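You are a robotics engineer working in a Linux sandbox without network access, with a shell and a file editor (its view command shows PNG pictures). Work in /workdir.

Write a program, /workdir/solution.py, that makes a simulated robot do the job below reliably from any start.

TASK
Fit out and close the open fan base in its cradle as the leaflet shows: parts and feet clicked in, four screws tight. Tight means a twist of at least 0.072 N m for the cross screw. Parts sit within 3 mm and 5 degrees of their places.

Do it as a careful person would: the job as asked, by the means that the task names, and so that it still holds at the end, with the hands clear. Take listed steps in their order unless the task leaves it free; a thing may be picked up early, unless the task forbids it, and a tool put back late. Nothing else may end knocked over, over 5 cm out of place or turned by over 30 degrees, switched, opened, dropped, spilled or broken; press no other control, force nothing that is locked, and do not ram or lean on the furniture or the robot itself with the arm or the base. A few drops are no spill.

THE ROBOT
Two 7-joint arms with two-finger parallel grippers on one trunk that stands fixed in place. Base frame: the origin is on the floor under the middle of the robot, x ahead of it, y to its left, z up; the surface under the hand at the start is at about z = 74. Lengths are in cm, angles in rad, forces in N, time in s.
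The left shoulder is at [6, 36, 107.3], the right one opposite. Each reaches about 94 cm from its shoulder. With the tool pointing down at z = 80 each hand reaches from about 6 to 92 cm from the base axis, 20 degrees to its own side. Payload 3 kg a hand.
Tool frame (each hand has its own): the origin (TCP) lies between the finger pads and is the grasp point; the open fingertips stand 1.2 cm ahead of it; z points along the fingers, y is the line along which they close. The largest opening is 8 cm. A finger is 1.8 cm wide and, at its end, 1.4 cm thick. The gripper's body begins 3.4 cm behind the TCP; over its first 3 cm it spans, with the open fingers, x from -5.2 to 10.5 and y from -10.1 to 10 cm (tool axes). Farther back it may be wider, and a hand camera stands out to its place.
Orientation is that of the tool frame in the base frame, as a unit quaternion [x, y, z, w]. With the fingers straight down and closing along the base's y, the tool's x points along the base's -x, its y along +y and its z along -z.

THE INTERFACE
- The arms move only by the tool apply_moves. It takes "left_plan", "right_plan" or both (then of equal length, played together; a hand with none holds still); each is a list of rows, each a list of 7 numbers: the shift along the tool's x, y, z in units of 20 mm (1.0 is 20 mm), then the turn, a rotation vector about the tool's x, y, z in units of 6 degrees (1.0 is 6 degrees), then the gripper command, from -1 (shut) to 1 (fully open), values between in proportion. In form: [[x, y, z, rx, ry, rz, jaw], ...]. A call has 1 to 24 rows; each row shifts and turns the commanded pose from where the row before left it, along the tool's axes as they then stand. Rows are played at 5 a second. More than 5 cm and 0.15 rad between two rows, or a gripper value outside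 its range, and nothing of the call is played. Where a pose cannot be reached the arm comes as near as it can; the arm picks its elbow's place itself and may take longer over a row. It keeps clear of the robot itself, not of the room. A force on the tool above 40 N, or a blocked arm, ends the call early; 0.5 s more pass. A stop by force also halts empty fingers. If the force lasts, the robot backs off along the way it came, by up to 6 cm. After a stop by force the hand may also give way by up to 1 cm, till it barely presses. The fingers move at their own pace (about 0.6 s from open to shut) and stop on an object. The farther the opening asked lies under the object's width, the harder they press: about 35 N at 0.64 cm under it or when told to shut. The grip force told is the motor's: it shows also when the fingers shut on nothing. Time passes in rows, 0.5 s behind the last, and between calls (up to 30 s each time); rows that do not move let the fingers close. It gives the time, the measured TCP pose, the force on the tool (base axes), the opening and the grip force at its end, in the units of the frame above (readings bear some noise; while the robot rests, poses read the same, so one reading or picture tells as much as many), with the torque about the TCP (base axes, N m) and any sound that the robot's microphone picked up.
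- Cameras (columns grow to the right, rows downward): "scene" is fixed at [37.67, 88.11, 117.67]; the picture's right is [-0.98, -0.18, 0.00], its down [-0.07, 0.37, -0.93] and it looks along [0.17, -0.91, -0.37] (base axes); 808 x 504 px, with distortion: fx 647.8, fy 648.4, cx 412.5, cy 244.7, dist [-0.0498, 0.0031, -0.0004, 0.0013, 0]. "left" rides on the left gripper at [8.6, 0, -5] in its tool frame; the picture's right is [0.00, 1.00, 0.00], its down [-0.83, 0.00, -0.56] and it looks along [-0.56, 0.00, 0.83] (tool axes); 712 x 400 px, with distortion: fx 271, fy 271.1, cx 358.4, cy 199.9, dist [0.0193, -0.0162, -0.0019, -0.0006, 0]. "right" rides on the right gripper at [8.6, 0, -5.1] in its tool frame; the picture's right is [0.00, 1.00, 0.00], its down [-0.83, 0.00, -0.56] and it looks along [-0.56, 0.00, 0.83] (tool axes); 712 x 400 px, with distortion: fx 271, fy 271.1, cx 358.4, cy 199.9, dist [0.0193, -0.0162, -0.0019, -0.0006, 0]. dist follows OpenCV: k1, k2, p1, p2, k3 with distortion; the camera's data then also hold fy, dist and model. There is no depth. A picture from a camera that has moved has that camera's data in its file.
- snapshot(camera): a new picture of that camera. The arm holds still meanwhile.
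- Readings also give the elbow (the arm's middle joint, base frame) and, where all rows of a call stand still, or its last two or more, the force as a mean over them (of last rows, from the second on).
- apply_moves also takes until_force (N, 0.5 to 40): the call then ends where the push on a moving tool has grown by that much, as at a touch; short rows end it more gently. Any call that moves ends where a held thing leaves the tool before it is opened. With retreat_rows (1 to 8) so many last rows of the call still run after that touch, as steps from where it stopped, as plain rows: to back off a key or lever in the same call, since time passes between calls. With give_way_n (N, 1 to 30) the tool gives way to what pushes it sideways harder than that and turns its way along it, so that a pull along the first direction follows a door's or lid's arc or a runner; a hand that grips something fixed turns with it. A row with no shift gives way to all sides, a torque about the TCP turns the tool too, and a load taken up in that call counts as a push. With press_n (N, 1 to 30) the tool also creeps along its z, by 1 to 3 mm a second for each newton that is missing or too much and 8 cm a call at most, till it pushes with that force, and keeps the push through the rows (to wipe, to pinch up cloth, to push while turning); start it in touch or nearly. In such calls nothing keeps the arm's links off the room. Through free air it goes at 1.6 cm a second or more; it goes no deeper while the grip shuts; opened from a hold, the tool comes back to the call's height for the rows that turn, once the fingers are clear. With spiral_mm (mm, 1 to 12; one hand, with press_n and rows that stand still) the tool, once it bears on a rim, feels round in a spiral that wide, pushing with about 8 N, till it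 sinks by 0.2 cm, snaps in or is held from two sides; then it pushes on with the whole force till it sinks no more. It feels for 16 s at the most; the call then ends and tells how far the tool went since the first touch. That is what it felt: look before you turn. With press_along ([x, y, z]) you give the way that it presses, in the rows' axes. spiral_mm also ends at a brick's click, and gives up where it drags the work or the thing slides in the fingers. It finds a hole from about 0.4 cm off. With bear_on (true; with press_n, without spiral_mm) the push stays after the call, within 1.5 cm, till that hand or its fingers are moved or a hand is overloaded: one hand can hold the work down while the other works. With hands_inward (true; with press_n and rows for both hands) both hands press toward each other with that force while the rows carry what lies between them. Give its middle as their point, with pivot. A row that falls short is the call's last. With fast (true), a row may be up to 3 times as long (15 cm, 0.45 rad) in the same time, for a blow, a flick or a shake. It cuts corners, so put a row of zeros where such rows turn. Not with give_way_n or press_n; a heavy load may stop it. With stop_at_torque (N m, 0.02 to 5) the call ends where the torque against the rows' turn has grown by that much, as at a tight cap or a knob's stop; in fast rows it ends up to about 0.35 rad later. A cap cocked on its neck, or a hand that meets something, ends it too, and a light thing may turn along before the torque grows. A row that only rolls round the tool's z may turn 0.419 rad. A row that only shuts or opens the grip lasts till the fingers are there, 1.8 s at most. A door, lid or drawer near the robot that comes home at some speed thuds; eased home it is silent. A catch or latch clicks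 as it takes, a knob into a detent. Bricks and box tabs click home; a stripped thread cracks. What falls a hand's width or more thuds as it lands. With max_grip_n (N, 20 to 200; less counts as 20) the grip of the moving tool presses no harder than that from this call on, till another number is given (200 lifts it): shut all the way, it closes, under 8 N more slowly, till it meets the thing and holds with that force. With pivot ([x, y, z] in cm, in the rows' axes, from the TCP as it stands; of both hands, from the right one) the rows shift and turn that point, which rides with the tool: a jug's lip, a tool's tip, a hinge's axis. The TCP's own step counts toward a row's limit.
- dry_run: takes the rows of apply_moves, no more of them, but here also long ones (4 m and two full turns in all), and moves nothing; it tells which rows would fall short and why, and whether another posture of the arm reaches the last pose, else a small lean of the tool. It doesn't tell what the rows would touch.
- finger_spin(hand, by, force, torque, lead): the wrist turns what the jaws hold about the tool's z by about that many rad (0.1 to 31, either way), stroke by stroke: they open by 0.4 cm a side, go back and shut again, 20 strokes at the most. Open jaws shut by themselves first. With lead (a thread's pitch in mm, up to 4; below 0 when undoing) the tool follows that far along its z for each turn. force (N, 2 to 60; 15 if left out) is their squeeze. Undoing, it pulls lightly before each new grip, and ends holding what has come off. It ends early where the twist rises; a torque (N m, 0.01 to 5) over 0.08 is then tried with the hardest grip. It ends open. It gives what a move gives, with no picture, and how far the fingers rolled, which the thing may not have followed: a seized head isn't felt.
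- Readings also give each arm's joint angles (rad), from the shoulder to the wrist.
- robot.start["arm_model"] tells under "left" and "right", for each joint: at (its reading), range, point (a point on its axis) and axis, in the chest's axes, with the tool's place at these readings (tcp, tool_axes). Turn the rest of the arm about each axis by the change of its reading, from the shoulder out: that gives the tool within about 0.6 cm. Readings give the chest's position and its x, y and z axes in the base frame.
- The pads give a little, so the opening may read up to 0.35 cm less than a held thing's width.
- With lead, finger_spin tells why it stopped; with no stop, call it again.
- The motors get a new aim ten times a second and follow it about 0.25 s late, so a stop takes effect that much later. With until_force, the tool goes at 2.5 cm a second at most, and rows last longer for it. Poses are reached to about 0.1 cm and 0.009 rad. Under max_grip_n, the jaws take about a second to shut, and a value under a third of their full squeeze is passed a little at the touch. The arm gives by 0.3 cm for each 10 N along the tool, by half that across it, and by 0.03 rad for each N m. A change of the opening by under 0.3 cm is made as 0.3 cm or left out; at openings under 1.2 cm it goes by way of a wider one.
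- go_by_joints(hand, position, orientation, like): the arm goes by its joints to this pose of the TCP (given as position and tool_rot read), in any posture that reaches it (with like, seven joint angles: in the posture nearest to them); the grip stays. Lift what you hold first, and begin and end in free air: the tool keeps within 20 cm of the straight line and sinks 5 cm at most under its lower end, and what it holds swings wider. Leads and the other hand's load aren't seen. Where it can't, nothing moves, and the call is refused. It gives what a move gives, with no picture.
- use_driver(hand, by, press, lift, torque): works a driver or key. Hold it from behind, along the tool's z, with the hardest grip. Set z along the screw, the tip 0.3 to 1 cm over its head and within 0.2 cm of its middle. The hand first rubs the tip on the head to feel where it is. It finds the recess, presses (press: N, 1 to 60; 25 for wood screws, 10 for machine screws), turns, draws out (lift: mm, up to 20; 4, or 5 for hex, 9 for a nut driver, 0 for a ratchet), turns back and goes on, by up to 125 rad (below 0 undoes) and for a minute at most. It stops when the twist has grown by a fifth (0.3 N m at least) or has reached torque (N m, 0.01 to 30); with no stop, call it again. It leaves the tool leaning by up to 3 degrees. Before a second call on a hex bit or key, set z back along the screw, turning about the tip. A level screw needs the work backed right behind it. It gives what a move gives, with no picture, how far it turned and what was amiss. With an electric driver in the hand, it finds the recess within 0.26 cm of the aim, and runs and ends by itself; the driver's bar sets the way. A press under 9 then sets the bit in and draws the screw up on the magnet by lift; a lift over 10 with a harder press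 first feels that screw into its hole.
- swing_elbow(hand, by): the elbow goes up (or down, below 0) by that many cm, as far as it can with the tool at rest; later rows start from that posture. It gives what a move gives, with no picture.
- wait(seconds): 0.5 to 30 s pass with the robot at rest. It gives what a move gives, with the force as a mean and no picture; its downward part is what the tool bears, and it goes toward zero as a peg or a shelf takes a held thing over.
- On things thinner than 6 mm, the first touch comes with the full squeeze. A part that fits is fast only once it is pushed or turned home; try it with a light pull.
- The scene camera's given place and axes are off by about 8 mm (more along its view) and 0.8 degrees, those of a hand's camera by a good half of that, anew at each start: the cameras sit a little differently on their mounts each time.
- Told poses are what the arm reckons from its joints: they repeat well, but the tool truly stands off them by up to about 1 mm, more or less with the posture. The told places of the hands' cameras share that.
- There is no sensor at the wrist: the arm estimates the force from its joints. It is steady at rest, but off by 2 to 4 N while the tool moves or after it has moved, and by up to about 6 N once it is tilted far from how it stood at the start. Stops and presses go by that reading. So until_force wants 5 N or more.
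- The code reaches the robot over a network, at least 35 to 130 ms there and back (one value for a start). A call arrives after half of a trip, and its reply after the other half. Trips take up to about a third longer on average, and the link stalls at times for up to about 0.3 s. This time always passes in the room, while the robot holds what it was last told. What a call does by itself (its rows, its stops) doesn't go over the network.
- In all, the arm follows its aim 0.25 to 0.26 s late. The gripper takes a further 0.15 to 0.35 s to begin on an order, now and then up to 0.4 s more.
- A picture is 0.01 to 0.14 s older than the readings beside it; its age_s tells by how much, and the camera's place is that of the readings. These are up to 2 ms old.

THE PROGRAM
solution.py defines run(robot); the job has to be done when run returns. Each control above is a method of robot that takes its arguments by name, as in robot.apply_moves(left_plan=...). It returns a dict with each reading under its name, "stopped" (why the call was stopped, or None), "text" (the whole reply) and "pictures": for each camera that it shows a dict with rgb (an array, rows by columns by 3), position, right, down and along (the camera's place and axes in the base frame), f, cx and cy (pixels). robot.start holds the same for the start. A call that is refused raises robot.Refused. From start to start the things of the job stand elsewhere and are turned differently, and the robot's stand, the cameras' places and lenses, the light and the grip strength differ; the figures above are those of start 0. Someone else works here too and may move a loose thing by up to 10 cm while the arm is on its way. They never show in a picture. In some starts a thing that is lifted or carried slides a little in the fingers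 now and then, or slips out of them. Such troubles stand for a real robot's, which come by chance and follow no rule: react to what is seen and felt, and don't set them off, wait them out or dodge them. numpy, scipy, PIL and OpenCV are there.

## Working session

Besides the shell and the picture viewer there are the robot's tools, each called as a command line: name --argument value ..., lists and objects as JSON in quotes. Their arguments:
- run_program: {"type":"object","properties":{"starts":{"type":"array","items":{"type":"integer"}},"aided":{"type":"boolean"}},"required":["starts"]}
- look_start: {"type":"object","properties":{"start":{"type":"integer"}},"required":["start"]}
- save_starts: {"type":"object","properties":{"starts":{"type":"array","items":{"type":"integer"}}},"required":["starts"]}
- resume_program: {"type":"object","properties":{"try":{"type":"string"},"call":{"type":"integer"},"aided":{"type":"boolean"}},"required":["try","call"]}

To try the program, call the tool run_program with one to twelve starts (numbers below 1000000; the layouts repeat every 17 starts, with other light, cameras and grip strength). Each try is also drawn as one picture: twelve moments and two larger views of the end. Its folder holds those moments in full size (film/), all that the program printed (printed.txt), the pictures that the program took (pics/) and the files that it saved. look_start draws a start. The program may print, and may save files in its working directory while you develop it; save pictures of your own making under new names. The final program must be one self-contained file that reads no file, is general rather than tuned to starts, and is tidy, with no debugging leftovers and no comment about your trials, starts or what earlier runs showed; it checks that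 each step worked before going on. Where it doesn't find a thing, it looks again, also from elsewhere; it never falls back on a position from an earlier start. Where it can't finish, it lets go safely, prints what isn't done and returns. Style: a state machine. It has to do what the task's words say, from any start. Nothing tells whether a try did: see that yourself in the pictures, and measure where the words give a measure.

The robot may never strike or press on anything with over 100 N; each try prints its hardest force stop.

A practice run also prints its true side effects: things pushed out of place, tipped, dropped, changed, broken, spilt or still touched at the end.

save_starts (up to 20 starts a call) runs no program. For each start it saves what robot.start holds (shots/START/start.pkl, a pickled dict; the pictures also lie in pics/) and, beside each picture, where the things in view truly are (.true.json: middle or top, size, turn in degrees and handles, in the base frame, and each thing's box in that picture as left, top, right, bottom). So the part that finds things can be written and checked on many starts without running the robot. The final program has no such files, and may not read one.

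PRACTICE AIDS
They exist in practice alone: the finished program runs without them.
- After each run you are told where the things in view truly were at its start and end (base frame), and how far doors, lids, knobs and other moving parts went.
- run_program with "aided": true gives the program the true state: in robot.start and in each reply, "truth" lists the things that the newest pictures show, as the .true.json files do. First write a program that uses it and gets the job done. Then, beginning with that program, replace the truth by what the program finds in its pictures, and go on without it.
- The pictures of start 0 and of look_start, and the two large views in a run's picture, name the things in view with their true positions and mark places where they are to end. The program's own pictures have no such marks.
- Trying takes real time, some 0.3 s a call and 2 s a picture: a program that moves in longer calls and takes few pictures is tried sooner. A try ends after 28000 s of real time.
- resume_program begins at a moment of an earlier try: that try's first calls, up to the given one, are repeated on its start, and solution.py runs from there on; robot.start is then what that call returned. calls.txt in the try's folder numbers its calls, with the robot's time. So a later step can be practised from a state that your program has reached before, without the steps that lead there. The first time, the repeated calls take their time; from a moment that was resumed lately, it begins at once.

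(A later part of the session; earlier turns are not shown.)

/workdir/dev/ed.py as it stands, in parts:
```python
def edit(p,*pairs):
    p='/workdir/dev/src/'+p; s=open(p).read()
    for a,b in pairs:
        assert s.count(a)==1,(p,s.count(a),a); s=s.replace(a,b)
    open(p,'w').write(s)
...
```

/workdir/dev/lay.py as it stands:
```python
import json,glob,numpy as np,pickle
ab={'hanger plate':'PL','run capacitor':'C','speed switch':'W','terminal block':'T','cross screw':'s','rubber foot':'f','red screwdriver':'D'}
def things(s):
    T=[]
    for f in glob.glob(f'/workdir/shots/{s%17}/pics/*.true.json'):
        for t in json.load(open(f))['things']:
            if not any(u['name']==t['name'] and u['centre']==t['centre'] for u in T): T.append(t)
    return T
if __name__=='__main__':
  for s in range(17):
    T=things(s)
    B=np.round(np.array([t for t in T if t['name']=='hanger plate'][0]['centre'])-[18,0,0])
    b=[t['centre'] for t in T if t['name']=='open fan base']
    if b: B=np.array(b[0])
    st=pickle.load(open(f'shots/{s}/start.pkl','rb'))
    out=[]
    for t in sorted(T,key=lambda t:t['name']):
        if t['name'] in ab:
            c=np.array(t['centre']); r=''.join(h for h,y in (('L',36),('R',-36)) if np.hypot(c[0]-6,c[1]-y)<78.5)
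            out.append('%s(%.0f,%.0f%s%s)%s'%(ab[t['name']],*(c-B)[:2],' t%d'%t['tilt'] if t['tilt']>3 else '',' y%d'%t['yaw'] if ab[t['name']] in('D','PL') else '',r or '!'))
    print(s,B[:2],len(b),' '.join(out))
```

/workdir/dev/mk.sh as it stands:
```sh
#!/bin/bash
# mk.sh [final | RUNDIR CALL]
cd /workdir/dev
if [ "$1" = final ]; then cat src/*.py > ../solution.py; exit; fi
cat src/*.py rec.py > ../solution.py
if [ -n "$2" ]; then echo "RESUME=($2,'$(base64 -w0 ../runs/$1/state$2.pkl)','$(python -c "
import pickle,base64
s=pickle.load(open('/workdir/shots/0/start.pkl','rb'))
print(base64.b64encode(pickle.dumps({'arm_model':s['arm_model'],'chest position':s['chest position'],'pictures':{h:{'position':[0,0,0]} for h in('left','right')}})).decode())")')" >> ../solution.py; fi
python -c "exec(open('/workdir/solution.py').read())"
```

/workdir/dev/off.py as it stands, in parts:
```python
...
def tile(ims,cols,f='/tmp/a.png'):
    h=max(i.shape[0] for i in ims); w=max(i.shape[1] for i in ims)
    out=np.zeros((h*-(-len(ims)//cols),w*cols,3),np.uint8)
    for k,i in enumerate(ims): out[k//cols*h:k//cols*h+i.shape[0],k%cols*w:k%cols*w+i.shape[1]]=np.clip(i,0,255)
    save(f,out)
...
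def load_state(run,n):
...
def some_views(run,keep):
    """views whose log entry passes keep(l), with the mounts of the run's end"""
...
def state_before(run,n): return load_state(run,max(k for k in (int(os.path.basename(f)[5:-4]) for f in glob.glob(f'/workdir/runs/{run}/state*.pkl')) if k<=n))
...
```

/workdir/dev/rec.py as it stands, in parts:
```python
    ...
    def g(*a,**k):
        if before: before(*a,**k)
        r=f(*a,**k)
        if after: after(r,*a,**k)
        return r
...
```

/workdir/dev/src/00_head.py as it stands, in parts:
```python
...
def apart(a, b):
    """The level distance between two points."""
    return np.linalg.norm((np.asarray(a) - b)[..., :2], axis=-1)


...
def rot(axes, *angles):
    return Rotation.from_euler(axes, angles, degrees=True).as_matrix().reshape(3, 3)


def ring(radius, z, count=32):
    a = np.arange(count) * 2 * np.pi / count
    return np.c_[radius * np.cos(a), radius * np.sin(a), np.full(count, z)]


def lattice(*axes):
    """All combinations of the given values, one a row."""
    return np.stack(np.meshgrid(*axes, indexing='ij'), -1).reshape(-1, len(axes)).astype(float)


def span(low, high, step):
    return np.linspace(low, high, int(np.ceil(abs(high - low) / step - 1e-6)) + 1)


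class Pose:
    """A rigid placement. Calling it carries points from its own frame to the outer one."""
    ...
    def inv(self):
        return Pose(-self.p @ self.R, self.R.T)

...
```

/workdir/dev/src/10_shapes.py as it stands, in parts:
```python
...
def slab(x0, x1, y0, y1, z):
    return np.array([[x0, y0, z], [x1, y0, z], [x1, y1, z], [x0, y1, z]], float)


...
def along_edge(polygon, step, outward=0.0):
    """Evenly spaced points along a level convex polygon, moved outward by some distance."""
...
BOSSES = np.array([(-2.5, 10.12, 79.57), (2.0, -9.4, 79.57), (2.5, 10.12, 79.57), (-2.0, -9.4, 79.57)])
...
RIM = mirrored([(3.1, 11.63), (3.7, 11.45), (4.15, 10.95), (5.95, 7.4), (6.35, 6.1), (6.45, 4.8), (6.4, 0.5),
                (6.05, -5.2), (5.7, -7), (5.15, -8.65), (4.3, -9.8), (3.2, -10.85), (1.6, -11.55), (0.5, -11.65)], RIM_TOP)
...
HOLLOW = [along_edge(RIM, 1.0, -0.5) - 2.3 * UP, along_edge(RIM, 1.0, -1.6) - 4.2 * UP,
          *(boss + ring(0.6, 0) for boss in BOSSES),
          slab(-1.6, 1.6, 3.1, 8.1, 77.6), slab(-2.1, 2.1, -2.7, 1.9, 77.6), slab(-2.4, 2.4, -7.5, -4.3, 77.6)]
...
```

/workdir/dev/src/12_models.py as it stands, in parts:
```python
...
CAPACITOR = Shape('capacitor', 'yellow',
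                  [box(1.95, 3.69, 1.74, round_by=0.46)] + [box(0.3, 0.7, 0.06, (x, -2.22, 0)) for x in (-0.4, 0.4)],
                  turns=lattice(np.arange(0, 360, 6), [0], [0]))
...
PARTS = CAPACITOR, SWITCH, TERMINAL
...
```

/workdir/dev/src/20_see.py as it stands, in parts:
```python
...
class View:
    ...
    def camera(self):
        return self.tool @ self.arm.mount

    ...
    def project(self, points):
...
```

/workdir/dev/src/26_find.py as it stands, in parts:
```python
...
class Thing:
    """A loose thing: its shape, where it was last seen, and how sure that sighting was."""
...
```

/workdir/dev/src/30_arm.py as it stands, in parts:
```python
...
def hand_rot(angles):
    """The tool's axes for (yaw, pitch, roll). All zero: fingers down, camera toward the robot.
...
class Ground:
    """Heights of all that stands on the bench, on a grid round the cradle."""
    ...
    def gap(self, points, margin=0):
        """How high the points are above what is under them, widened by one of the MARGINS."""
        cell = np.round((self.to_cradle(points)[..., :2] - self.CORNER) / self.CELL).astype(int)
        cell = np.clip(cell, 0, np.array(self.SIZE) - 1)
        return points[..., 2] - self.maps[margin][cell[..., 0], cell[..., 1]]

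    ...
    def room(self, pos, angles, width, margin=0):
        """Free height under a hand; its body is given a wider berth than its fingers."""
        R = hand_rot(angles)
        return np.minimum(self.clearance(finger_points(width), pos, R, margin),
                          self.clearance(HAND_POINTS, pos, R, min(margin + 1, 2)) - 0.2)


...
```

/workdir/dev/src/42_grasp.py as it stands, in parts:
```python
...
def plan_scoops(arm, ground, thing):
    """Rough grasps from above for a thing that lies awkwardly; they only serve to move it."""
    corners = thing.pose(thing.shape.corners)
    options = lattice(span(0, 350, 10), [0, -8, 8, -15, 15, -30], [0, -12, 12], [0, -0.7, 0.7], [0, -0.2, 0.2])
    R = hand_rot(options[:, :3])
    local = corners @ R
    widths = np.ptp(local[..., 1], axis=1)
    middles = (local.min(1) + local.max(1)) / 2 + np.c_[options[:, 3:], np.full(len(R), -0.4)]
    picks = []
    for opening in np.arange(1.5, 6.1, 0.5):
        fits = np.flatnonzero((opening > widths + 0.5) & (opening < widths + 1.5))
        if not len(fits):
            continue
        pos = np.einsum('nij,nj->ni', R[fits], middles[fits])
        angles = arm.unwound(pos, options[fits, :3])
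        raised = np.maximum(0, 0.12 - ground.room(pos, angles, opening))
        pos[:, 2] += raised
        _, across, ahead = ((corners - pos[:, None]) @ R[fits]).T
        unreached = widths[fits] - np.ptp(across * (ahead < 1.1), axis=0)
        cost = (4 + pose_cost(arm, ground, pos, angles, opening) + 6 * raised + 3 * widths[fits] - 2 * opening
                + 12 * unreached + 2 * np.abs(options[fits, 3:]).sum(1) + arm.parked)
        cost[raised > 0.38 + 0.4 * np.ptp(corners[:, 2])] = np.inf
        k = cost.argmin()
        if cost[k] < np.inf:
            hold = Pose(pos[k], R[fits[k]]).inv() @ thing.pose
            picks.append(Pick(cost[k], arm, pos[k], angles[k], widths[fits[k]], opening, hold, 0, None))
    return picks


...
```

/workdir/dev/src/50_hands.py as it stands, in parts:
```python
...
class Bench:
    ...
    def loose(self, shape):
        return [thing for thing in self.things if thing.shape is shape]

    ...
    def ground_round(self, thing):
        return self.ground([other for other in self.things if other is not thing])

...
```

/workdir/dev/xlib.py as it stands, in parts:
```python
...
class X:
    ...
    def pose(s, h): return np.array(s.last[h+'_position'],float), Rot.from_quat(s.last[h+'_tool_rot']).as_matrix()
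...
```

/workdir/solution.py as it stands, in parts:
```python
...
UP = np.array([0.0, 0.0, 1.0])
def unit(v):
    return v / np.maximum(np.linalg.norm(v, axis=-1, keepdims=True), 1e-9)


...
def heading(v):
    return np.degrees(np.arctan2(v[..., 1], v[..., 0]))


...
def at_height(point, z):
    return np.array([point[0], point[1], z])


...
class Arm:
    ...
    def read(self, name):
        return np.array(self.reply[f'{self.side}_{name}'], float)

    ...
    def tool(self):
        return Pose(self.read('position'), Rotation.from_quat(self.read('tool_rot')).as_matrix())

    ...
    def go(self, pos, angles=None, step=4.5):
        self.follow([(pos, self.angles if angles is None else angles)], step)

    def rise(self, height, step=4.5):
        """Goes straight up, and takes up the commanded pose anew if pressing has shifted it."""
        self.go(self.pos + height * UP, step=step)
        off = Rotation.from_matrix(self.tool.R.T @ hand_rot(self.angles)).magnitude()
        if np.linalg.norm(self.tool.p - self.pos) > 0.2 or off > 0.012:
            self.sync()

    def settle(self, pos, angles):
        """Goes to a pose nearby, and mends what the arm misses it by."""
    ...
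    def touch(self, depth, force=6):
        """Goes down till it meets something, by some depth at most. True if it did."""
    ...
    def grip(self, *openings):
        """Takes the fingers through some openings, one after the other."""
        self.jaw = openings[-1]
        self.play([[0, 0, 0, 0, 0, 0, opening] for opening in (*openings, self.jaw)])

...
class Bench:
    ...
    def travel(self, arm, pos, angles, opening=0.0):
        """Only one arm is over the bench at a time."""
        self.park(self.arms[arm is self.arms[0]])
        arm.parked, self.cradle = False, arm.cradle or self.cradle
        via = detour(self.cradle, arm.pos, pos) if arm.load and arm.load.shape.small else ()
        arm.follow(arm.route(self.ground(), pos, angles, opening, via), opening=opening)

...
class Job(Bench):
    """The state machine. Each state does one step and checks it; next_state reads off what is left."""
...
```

```bash
cd /workdir; cat dev/rec.py | cut -c1-220; grep -h "took capacitor" runs/0[34]*/log.txt | awk '{print $5}' | sort | uniq -c | tail -20
```

```text
# ---- dev recorder
import pickle as _pk, sys as _sys, time as _time, traceback as _tb
np.set_printoptions(precision=2,suppress=True,linewidth=200)
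_LOG=[]; _F=[None]; _J=[None]; _N=[0]; _T=[0.]
def log(*a):
    if _F[0] is None: _F[0]=open('log.txt','w')
    print('%d t%.0f'%(_N[0],_T[0]),*['%.2f'%x if isinstance(x,float) else x for x in a],file=_F[0],flush=True)
def ps(p): return '%s r%s'%(p.p,Rotation.from_matrix(p.R).as_euler('ZYX',degrees=True).round(1))
def hs(p): return '%s z%s'%(p.p,np.degrees([np.arctan2(p.R[0,2],-p.R[2,2]),p.R[1,2]]).round(1))
def wrapm(cls,name,after,before=None):
    f=cls[name] if isinstance(cls,dict) else getattr(cls,name)
    def g(*a,**k):
        if before: before(*a,**k)
        r=f(*a,**k)
        if after: after(r,*a,**k)
        return r
    g.__name__=name
    if isinstance(cls,dict): cls[name]=g
    else: setattr(cls,name,g)
def _shot(v,self):
    _N[0]+=1; v.n=_N[0]
    fr=_sys._getframe(2); names=[]
    while fr: names.append(fr.f_code.co_name); fr=fr.f_back
    J=_J[0]
    _LOG.append(dict(n=_N[0],side=self.side,tag=[n for n in names if n not in('g','<listcomp>','look')][:3],reply={k:x for k,x in self.reply.items() if k not in('pictures','text','arm_model','truth')},mount=np.r_[self.mo
        load=self.load and (self.load.shape.name,self.load.pose.p,self.load.pose.R),base=J and J.base and (J.base.p,J.base.R),cradle=J and J.cradle and (J.cradle.p,J.cradle.R)))
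    _pk.dump(_LOG,open('views.pkl','wb'))
wrapm(Arm,'shoot',_shot)
class _Robot:
    def __init__(s,r): s.r=r; s.start=dict(r.start); s.Refused=r.Refused; s.snapshot=r.snapshot
    def swing_elbow(s,**o):
        try: r=s.r.swing_elbow(**o)
        except Exception as e: log('  elbow refused',e); raise
        _N[0]+=1; log('  elbow',r[o['hand']+'_elbow']); return r
    def go_by_joints(s,**o):
        try: r=s.r.go_by_joints(**o)
        except Exception as e: log("  joints refused",e); raise
        _N[0]+=1; log("  UNTWIST",r[o["hand"]+"_joint angles"]); return r
    def apply_moves(s,**o):
        r=s.r.apply_moves(**o); _N[0]+=1; _T[0]=r['t']
        h=[l for l in r['text'].splitlines() if 'heard' in l or 'since the first' in l or 'out of reach' in l]
        if h or (r['stopped'] and ('until_force' not in o or 'left the' in r['stopped'])): log('  !',h,r['stopped'])
        return r
st=lambda a:'%s tcp %s tip %s F%s M%s w%.2f'%(a.side[0],a.tool.p,a.load and a.tip,a.read('force').round(1),a.read('moment'),a.width)
wrapm(Arm,'touch',lambda r,a,*x,**k:log('  touch',r,st(a)))
wrapm(Arm,'press',lambda r,a,*x,**k:log('  press',r,st(a)))
wrapm(Arm,'settle',lambda r,a,p,an:log('  settle',a.tool.p,'err',a.tool.p-p,np.round(an,1)))
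wrapm(Arm,'roll',lambda r,a,t:t>0 and log('  roll',st(a)))
wrapm(Bench,'inspect',lambda r,b,t:log(' inspect',t.shape.name,r,ps(t.pose),'tilt %.0f'%t.pose.tilt))
wrapm(Bench,'track_base',lambda r,b,v:log(' base',[x.n for x in v],r,b.base.p[:2],'%.1f'%b.base.yaw))
wrapm(globals(),'plan_move',lambda m,*a,**k:log(' plan',_who(),m and '%s cost %.1f lean %s spin %d pick %s %s open %.1f hold %s -> %s %s tilt %.0f'%(m.pick.arm.side[0],m.cost,m.pick.lean,m.pick.spin,m.pick.pos,m.pick.ang
wrapm(Bench,'take',lambda r,b,t,p:log(' took',t.shape.name,p.arm.width,hs(p.arm.load.pose)))
wrapm(Bench,'offer',lambda r,b,a,m,*x,**k:log(' offer',m.p,'sunk',float(r)))
G_=globals()
wrapm(G_,'plan_swivel',lambda r,*a:log(' swivel',r,'to',a[-1]))
def _who(): return _sys._getframe(3).f_code.co_name
wrapm(G_,'identify',lambda r,s,v,*a,**k:log('  locate',[x.n for x in v],float(r.score)))
wrapm(G_,'follow_driver',lambda r,l,v:log('  driver',v.n,float(r.score),'lean %.1f -> %.1f'%(lean_of(l.pose),lean_of(r.pose)),'pads',r.pose.inv()(PADS),'roll %.1f'%np.degrees(r.pose.R[1,2])))
wrapm(G_,'recheck',lambda r,s,v,p,*a,**k:log('  recheck',_who(),[x.n for x in v],s.name,float(r.score),'d',r.pose.p-p.p,ps(r.pose)))
wrapm(G_,'follow_load',lambda r,l,v,*a,**k:log('  load',float(r.score),hs(l.pose),'->',hs(r.pose),'SLID' if np.linalg.norm(r.pose.p-l.pose.p)>.2 else ''))
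wrapm(G_,'find_spot',lambda r,v,k,f,p,rad:_who() in('stick_in',) and log('  spot',v.n,k,None if r is None else r-f(p)))
wrapm(Survey,'find',lambda r,s,sh,n,*k:n and log(' found',sh.name,n,[(round(float(t.score),2),t.pose.p.round(1).tolist()) for t in r[:n+3]]))
_SH={s.name:s for s in STOCK}
class _P(_pk.Pickler):
    def persistent_id(s,o):
        if isinstance(o,Shape): return ('s',o.name)
        if isinstance(o,Arm): return ('a',o.side)
        if isinstance(o,Pose): return ('p',o.p.tolist(),o.R.tolist())
        if isinstance(o,Thing): return ('t',id(o),dict(o.__dict__))
        if isinstance(o,Pick): return ('k',tuple(o))
        if isinstance(o,Move): return ('m',tuple(o))
def _state(J,state,*a):
    if a: return
    _J[0]=J; log('STATE',state.__name__,'cpu %.0f'%_time.process_time())
    d={k:v for k,v in J.__dict__.items() if k not in('arms','maps','failures','robot')}
    _P(open('state%d.pkl'%_N[0],'wb')).dump((d,[{k:v for k,v in a.__dict__.items() if k not in('robot','reply')} for a in J.arms]))
wrapm(Job,'attempt',None,_state)
wrapm(Job,'recover',None,lambda J,t:log('TROUBLE',t,[st(a) for a in J.arms if not a.parked]))
RESUME=MODE=LATE=None; SEED=0; CHANCE={'capacitor':.7,'switch':.7,'terminal block':.7,'plate':.7,'screw':.6,'screwdriver':1}
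def run(robot):
    robot=_Robot(robot)
    try:
        if RESUME:
            s0=_pk.loads(__import__('base64').b64decode(RESUME[2])); robot.start={**s0,**{k:v for k,v in robot.start.items() if k!='pictures'}}
            import base64,io
            J=Job.__new__(Job); Bench.__init__(J,robot); J.failures=collections.Counter(); memo={}
            class U(_pk.Unpickler):
                def persistent_load(s,i):
                    if i[0]=='t':
                        t=memo.setdefault(i[1],Thing.__new__(Thing)); t.__dict__.update(i[2]); return t
                    return _SH[i[1]] if i[0]=='s' else J.arms[i[1]=='right'] if i[0]=='a' else Pose(i[1],np.array(i[2])) if i[0]=='p' else (Pick if i[0]=='k' else Move)(*i[1])
            d,A=U(io.BytesIO(base64.b64decode(RESUME[1]))).load(); J.__dict__.update(d); _N[0]=RESUME[0]
            for a,x in zip(J.arms,A): a.__dict__.update(x)
        else: J=Job(robot)
        if MODE=='drop':
            rng=np.random.default_rng(int(1e4*robot.start['left_position'][0])+SEED); done=set()
            def doom(r,b,t,p):
                if t.shape is not FOOT and rng.random()<CHANCE[t.shape.name] and not(b.dropped and b.dropped[-1]==t.shape): p.arm.doomed=True; b.dropped.append(t.shape)
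            wrapm(Bench,'take',doom); J.dropped=[]; play=Arm.play
            def dplay(a,rows,**o):
                if getattr(a,'doomed',0) and a.load and len(rows)>6:
                    a.doomed=False; k=int(rng.integers(max(1,len(rows)-8) if LATE else 1,len(rows)-3)); log(' DROP at row',k,'of',len(rows)); L=a.load; a.load=None
                    play(a,rows[:k]+[r[:6]+[min(a.width+2,8)] for r in rows[k:k+3]]+[[0]*6+[min(a.width+2,8)]]); a.sync(); a.rise(2); a.grip(0.0); a.load=L
                    raise Slip('dropped '+L.shape.name)
                return play(a,rows,**o)
            Arm.play=dplay
            def run_down(s):
                s.screws[s.screws.index('loose')]='down'; s.dropped.append(None)
            def tighten(s):
                if abs(s.carrier.lean)>8: return s.swivel(s.carrier,0)
                s.screws=['tight']*4
            def fit_foot(s): s.fitted.append(Thing(FOOT,Pose()))
            Job.tighten=tighten; Job.run_down=run_down; Job.fit_foot=fit_foot; Job.lacking=lambda s,sh:max(0,STOCK[sh]-s.count(sh)-len(s.loose(sh)))
            if LATE: J.screws=['tight']*4
        if MODE in('feet','onlyfeet'):
            for sh in list(POCKETS): del POCKETS[sh]
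            J.screws=['down' if MODE=='feet' else 'tight']+['tight']*3
            def tighten(s):
                if abs(s.carrier.lean)>8: return s.swivel(s.carrier,0)
                s.screws=['tight']*4
            Job.tighten=tighten
        J.run(); log('END',[t.shape.name for t in J.fitted],J.screws); print('END',len(J.fitted),J.screws,'t %.0f'%_T[0])
    except Exception: log(_tb.format_exc()); print(_tb.format_exc()[-600:])
      6 1.89
     35 1.90
     22 1.91
     30 1.92
      5 1.93
      2 1.94
      1 1.95
      1 2.53
      2 3.70
      1 3.71
      5 3.72
      3 3.73
      1 3.74
      1 3.78
      1 3.79
      1 3.90
      1 3.98
      1 4.06
      1 4.40
      2 4.42
```

```bash
cd /workdir; dev/mk.sh 046_start86 177; cat >> solution.py <<'E'
def _probe(J):
    arm=J.arms[1]
    for name,p,n in (('side',(-6.42,2.5),(-1,0)),('diag',(-5.5,8.29),unit(np.array([-3.55,1.8]))),('round',(-5.7,-7),unit(np.array([-3.4,-.9])))):
        n=np.r_[n,0]; yaw=heading(-n)
        for inset in (2.2,1.8,1.5,1.2,1.0,0.8,0.6):
            pos=J.cradle(np.r_[p,80.0]-n*(inset+.9)); ang=np.array([yaw,0,0])
            if inset==2.2: J.travel(arm,pos+2*UP,ang); arm.grip(0.0)
            arm.settle(pos,ang); arm.touch(4,force=5)
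            print(name,inset,'tip z %.2f'%(arm.tool.p[2]-1.2),'moved in %.2f'%((pos-arm.tool.p)@n),arm.read('force'))
            arm.go(at_height(arm.pos,80.0))
        arm.rise(3)
Job.run=_probe
E
python -c "exec(open('/workdir/solution.py').read())"
```

```text
(no output)
```

resume_program --try "046_start86" --call 177 --aided true

```text
start 86: the program ran to its end; ended at 490 s after 135 calls; force stops 0; side effects: none; picture: runs/047_start86/film.png
truly, at the start (base frame, cm): hanger plate middle [76.7, -7.1, 74.6], turned -91.0 degrees; run capacitor middle [67.0, 9.9, 74.9], turned -90.0 degrees; speed switch middle [49.8, 14.7, 75.0], turned -2.0 degrees; terminal block middle [44.1, 6.5, 74.9], turned -25.0 degrees; cross screw middle [49.3, -1.3, 74.8], turned 40.0 degrees; cross screw middle [73.3, -26.0, 74.8], turned 65.0 degrees; cross screw middle [81.1, -5.2, 74.9], turned 117.0 degrees; cross screw middle [77.9, -0.8, 74.9], turned -123.0 degrees; rubber foot middle [71.2, -14.5, 75.0], turned -143.0 degrees; rubber foot middle [49.1, -18.1, 74.9], turned 90.0 degrees; rubber foot middle [43.9, -27.0, 75.0], turned -114.0 degrees; solder tube middle [61.0, 32.4, 87.2], turned -90.0 degrees; fuse tube middle [61.0, 39.2, 86.2], turned -90.0 degrees; red screwdriver middle [62.1, -39.3, 75.5], turned 13.0 degrees; open fan base middle [59.0, -9.0, 77.5], turned -90.0 degrees; round capacitor middle [61.0, 46.0, 86.9], turned -90.0 degrees
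truly, at the end (base frame, cm): hanger plate middle [76.7, -7.1, 74.6], turned -91.0 degrees; run capacitor middle [60.4, -0.5, 76.5], turned -9.0 degrees; speed switch middle [49.8, 14.7, 75.0], turned -2.0 degrees; terminal block middle [44.1, 6.5, 74.9], turned -25.0 degrees; cross screw middle [61.6, -28.3, 76.0], turned 41.0 degrees; cross screw middle [73.3, -26.0, 74.8], turned 65.0 degrees; cross screw middle [81.1, -5.2, 74.9], turned 117.0 degrees; cross screw middle [77.9, -0.8, 74.9], turned -123.0 degrees; rubber foot middle [71.2, -14.5, 75.0], turned -143.0 degrees; rubber foot middle [49.1, -18.1, 74.9], turned 90.0 degrees; rubber foot middle [43.9, -27.0, 75.0], turned -114.0 degrees; open fan base middle [59.0, -9.1, 77.5], turned -92.0 degrees; red screwdriver middle [62.1, -39.3, 75.5], turned 13.0 degrees; round capacitor middle [61.0, 46.0, 86.9], turned -90.0 degrees; fuse tube middle [61.0, 39.2, 86.2], turned -90.0 degrees; solder tube middle [61.0, 32.4, 87.2], turned -90.0 degrees
side 2.2 tip z 75.58 moved in 0.01 [ 0.6 -2.5  0.5]
side 1.8 tip z 75.59 moved in 0.06 [ 0.  -2.3  0.3]
side 1.5 tip z 75.75 moved in 0.07 [ 0.5 -2.4  0.9]
side 1.2 tip z 76.18 moved in 0.02 [ 3.9 -1.   2. ]
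side 1.0 tip z 76.22 moved in 0.16 [ 2.3 -1.4  2.3]
side 0.8 tip z 76.46 moved in 0.17 [ 0.3 -0.5  1.7]
side 0.6 tip z 76.79 moved in 0.12 [ 3.  -1.3  1.3]
diag 2.2 tip z 77.63 moved in 0.09 [ 1.6 -1.7  0.9]
diag 1.8 tip z 75.59 moved in 0.02 [-0.1 -1.9  0.8]
diag 1.5 tip z 75.90 moved in 0.01 [ 1.6 -2.2  0.2]
diag 1.2 tip z 76.23 moved in 0.02 [ 1.4 -1.6  0.6]
diag 1.0 tip z 76.28 moved in 0.13 [ 1.  -1.5  1.6]
diag 0.8 tip z 76.58 moved in 0.07 [ 0.9 -2.3  2.5]
diag 0.6 tip z 76.85 moved in 0.06 [ 1.2 -0.2  0.4]
round 2.2 tip z 77.66 moved in -0.03 [ 0.5 -1.1  1.7]
round 1.8 tip z 77.64 moved in 0.05 [ 0.7 -2.2  0.7]
round 1.5 tip z 75.89 moved in 0.08 [ 1.1 -1.9 -0.1]
round 1.2 tip z 76.18 moved in 0.10 [ 0.8 -2.1  1.1]
round 1.0 tip z 76.43 moved in 0.08 [ 0.7 -2.5  2.1]
round 0.8 tip z 76.67 moved in 0.04 [ 1.1 -1.9  0.2]
round 0.6 tip z 76.68 moved in 0.17 [ 2.7 -1.7  0.6]
END 0 ['out', 'out', 'out', 'out'] t 490
```

```bash
cd /workdir/dev; cat > t92.py <<'E'
from off import *
V=some_views('046_start86',lambda l:l['n']<100)
J=load_state('046_start86',57); B=J.cradle
def ortho(v,z,k=30):
    P=B(lattice(np.arange(-7,7,1/k),np.arange(-12.5,12.5,1/k),[z])); q=v.project(P).reshape(14*k,25*k,2).astype(np.float32)
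    im=np.clip(cv2.remap(v.image,q[...,0],q[...,1],cv2.INTER_CUBIC)*.8,0,255).astype(np.uint8).copy()
    for s in HOLLOW[-3:]: cv2.polylines(im,[np.round((s[:,1::-1]+[12.5,7])*k).astype(np.int32)],True,(255,0,0),1)
    return im
c=B([0,0,77.6]); L=sorted(V.values(),key=lambda v:apart(v.camera.p,c))[:4]; print([(v.n,B.inv()(v.camera.p)) for v in L])
tile([ortho(v,77.6) for v in L],2)
E
ulimit -v 3000000; timeout 550 python t92.py
```

```text
[(27, array([  0.85,   2.07, 101.49])), (33, array([ 3.96,  0.12, 94.57])), (17, array([ 4.29, -3.96, 94.65])), (90, array([ 0.03, -5.86, 90.02]))]
```

View /tmp/a.png

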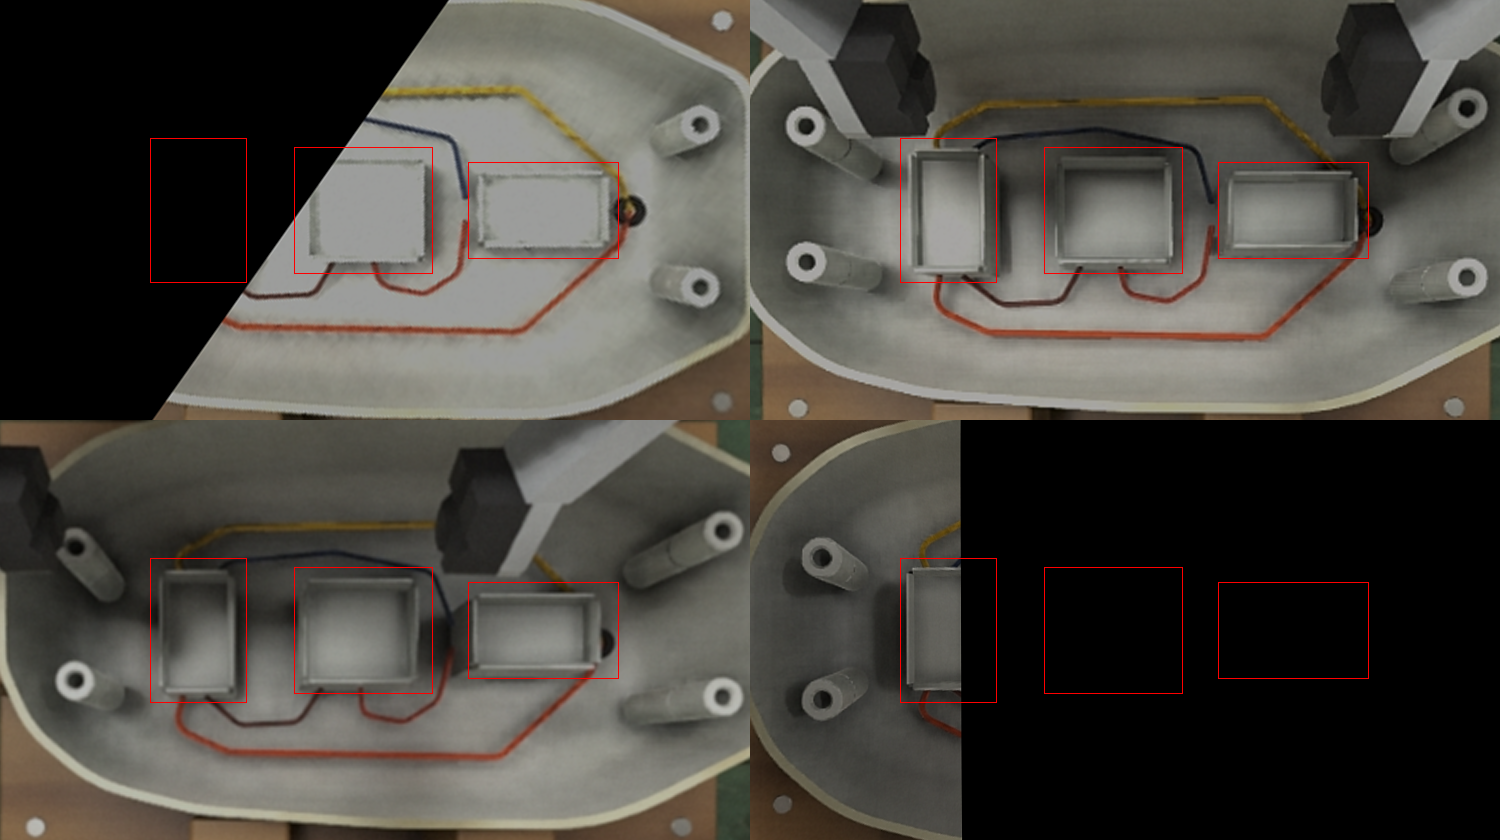

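```bash
cd /workdir/dev; grep -n "HOLLOW\|Ground(" src/*.py; cat > t93.py <<'E'
from off import *
import off
J=load_state('046_start86',127); c=J.cradle; arm=J.arms[1]
old=Ground(c)
off.HOLLOW=[*(along_edge(RIM,1.0,-i)-d*UP for i,d in ((.45,2.6),(.7,3.05),(1.0,3.45),(1.3,3.8),(1.7,4.25))),*(b+ring(.55,0) for b in BOSSES),
   slab(-1.3,1.3,3.4,7.8,77.6),slab(-1.8,1.8,-2.35,1.55,77.6),slab(-2.1,2.1,-7.2,-4.6,77.6)]
new=Ground(c)
def best(t,g):
    P=plan_scoops(arm,g,t)
    return min((p.cost for p in P),default=np.inf)
for run,n in (('046_start86',127),('046_start86',177),('046_start86',184),('046_start86',191),('040_start15',9999),('039_start0',9999)):
    K=state_before(run,n)
    for t in K.things:
        q=K.cradle.inv()@t.pose
        if t.shape in PARTS and abs(q.p[0])<6 and abs(q.p[1])<11:
            t=Thing(t.shape,c@q); print(run,t.shape.name,q.p,q.R.ravel(),best(t,old),best(t,new))
rng=np.random.default_rng(0)
for sh in PARTS:
    res=[]
    while len(res)<60:
        R=rot('ZXY',rng.uniform(0,360),*[(0,0),(0,90),(180,0),(90,0)][rng.integers(4)])
        P=sh.pieces[0]@R.T
        if np.ptp(P[:,2])>3: continue
        p=np.r_[rng.uniform(-6,6),rng.uniform(-11,11),75.65-P[:,2].min()]
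        t=Thing(sh,c@Pose(p,R)); pts=t.pose(np.vstack([sh.points*k for k in (.9,.6,.3)]))
        if new.gap(pts).min()<-.3: continue
        res.append((*p[:2],best(t,old),best(t,new)))
    res=np.array(res); print(sh.name,'old',np.isfinite(res[:,2]).mean(),'new',np.isfinite(res[:,3]).mean()); print(res[~np.isfinite(res[:,3]),:2].round(1).tolist())
E
ulimit -v 3000000; time timeout 550 python t93.py
```

```text
src/10_shapes.py:47:HOLLOW = [along_edge(RIM, 1.0, -0.5) - 2.3 * UP, along_edge(RIM, 1.0, -1.6) - 4.2 * UP,
src/30_arm.py:54:        self.paint(heights, FIXTURES + ([PLATE_EDGE + PLATE_TOP * UP] if closed else HOLLOW))
src/50_hands.py:54:            self.maps[key] = Ground(self.cradle, self.count(PLATE), solids)
src/50_hands.py:62:        return Ground(self.cradle, closed=True) if shape is PLATE else self.ground(self.loose(PLATE))
046_start86 capacitor [ 0.8   8.74 76.54] [ 0.03 -0.99 -0.11  0.06  0.12 -0.99  1.    0.02  0.07] inf inf
046_start86 capacitor [ 0.79  8.78 76.56] [-0.02 -0.99  0.12  0.08  0.12  0.99 -1.    0.03  0.08] inf inf
046_start86 capacitor [ 0.78  8.78 76.59] [-0.04 -0.99  0.13  0.07  0.13  0.99 -1.    0.05  0.06] inf inf
046_start86 capacitor [ 0.81  8.67 76.43] [ 0.01 -1.    0.07  0.04  0.07  1.   -1.   -0.01  0.05] inf inf
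040_start15 capacitor [ 1.09  8.79 76.55] [-0.01 -0.98  0.21  0.07  0.2   0.98 -1.    0.02  0.07] inf inf
039_start0 terminal block [-3.07 -3.88 76.59] [ 0.    0.02 -1.   -1.    0.   -0.    0.    1.    0.02] inf 12.46233889181417
capacitor old 0.5166666666666667 new 0.95
[[3.3, 5.9], [3.0, 5.9], [3.4, 6.6]]
switch old 1.0 new 1.0
[]
terminal block old 0.7166666666666667 new 1.0
[]
real	3m3.272s
user	3m1.691s
sys	0m1.587s
```

```bash
cd /workdir/dev; python - <<'E'
import sys; sys.path.insert(0,'/workdir/dev'); from ed import *
edit('10_shapes.py',("""HOLLOW = [along_edge(RIM, 1.0, -0.5) - 2.3 * UP, along_edge(RIM, 1.0, -1.6) - 4.2 * UP,
          *(boss + ring(0.6, 0) for boss in BOSSES),
          slab(-1.6, 1.6, 3.1, 8.1, 77.6), slab(-2.1, 2.1, -2.7, 1.9, 77.6), slab(-2.4, 2.4, -7.5, -4.3, 77.6)]
""","""# The inside of the base: its sloping wall as steps, the bosses and the pockets.
HOLLOW = [*(along_edge(RIM, 1.0, -inward) - down * UP
            for inward, down in ((0.45, 2.6), (0.7, 3.05), (1.0, 3.45), (1.3, 3.8), (1.7, 4.25))),
          *(boss + ring(0.55, 0) for boss in BOSSES),
          slab(-1.3, 1.3, 3.4, 7.8, 77.6), slab(-1.8, 1.8, -2.35, 1.55, 77.6), slab(-2.1, 2.1, -7.2, -4.6, 77.6)]
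"""))
E
cat > t91.py <<'E'
from off import *
for run,n in (('046_start86',127),('040_start15',9999)):
 J=state_before(run,n)
 t=J.loose(CAPACITOR)[0]; g=J.ground_round(t); arm=J.arms[0]
 for nm,corners in (('all',t.pose(t.shape.corners)),('flip',t.pose(-t.shape.corners)),('body',t.pose(t.shape.pieces[0]))):
  top=corners[:,2].max(); print(nm,'top',top)
  options = lattice(span(40, 140, 5), [0, -8, 8, -15, 15, -22,22,-30,30], [0,-6,6, -12, 12], [0,-.35,.35, -0.7, 0.7,-1,1], [0, -0.2, 0.2])
  R = hand_rot(options[:, :3]); local = corners @ R
  widths = np.ptp(local[..., 1], axis=1)
  middles = (local.min(1) + local.max(1)) / 2 + np.c_[options[:, 3:], np.full(len(R), -0.4)]
  for opening in np.arange(4.5,5.6,.5):
    fits = np.flatnonzero((opening > widths + 0.3) & (opening < widths + 1.5))
    if not len(fits): continue
    pos = np.einsum('nij,nj->ni', R[fits], middles[fits]); angles=options[fits,:3]
    # true lowest free height: room is per column, so 'raised' is exact
    raised = np.maximum(0, 0.12 - g.room(pos, angles, opening)); k=np.argsort(raised)[:2]
    print(opening,[(options[fits[i]].tolist(),round(float(raised[i]),2),round(float(widths[fits[i]]),2)) for i in k])
E
ulimit -v 3000000; timeout 550 python t91.py
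```

```text
all top 77.56847281780504
4.5 [([40.0, -30.0, 12.0, 1.0, -0.2], 2.75, 3.83), ([45.0, -30.0, 12.0, 1.0, 0.0], 2.83, 4.01)]
5.0 [([80.0, 0.0, -6.0, 1.0, 0.2], 0.99, 4.53), ([80.0, -8.0, -6.0, 1.0, 0.2], 1.01, 4.53)]
5.5 [([75.0, -8.0, -6.0, 1.0, 0.2], 0.99, 4.52), ([75.0, -15.0, -6.0, 1.0, 0.2], 1.04, 4.52)]
flip top 77.56847281780504
4.5 [([115.0, 0.0, 0.0, 1.0, 0.2], 1.98, 4.1), ([115.0, -30.0, -6.0, 1.0, 0.2], 2.09, 4.18)]
5.0 [([75.0, -15.0, 6.0, 1.0, 0.2], 0.7, 4.52), ([75.0, -8.0, 0.0, 1.0, 0.0], 0.81, 4.44)]
5.5 [([80.0, 8.0, 6.0, 1.0, 0.2], 1.21, 4.51), ([85.0, 15.0, 0.0, 1.0, 0.2], 1.23, 4.45)]
body top 77.56847281780504
4.5 [([80.0, -8.0, 0.0, 1.0, 0.2], 0.46, 3.75), ([80.0, 0.0, -6.0, 1.0, 0.0], 0.81, 3.83)]
5.0 [([80.0, 0.0, 0.0, 1.0, 0.2], 0.83, 3.75), ([80.0, 0.0, -6.0, 1.0, 0.0], 0.84, 3.83)]
all top 77.5837717962439
4.5 [([40.0, -30.0, 12.0, 1.0, -0.2], 2.7, 3.93), ([45.0, -30.0, 12.0, 1.0, 0.0], 2.74, 4.1)]
5.0 [([80.0, -15.0, -6.0, 1.0, 0.2], 2.55, 4.53), ([80.0, -22.0, -6.0, 1.0, 0.2], 2.58, 4.53)]
5.5 [([50.0, -30.0, 12.0, 1.0, 0.0], 2.84, 4.25), ([50.0, -30.0, 12.0, 1.0, -0.2], 2.86, 4.25)]
flip top 77.5837717962439
4.5 [([45.0, -30.0, 12.0, 1.0, -0.2], 2.81, 4.1), ([50.0, -30.0, 6.0, 1.0, 0.0], 3.12, 4.19)]
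5.0 [([80.0, 8.0, 0.0, 1.0, 0.2], 0.82, 4.45), ([80.0, 0.0, -6.0, 1.0, 0.0], 0.91, 4.53)]
5.5 [([80.0, -8.0, -6.0, 1.0, -0.2], 1.22, 4.53), ([80.0, 0.0, -6.0, 1.0, -0.2], 1.24, 4.53)]
body top 77.5837717962439
4.5 [([80.0, 0.0, -6.0, 1.0, 0.2], 0.85, 3.82), ([80.0, -8.0, -6.0, 1.0, 0.2], 1.06, 3.82)]
5.0 [([80.0, 8.0, -6.0, 1.0, 0.2], 0.94, 3.82), ([80.0, 0.0, -6.0, 1.0, 0.2], 1.02, 3.82)]
```

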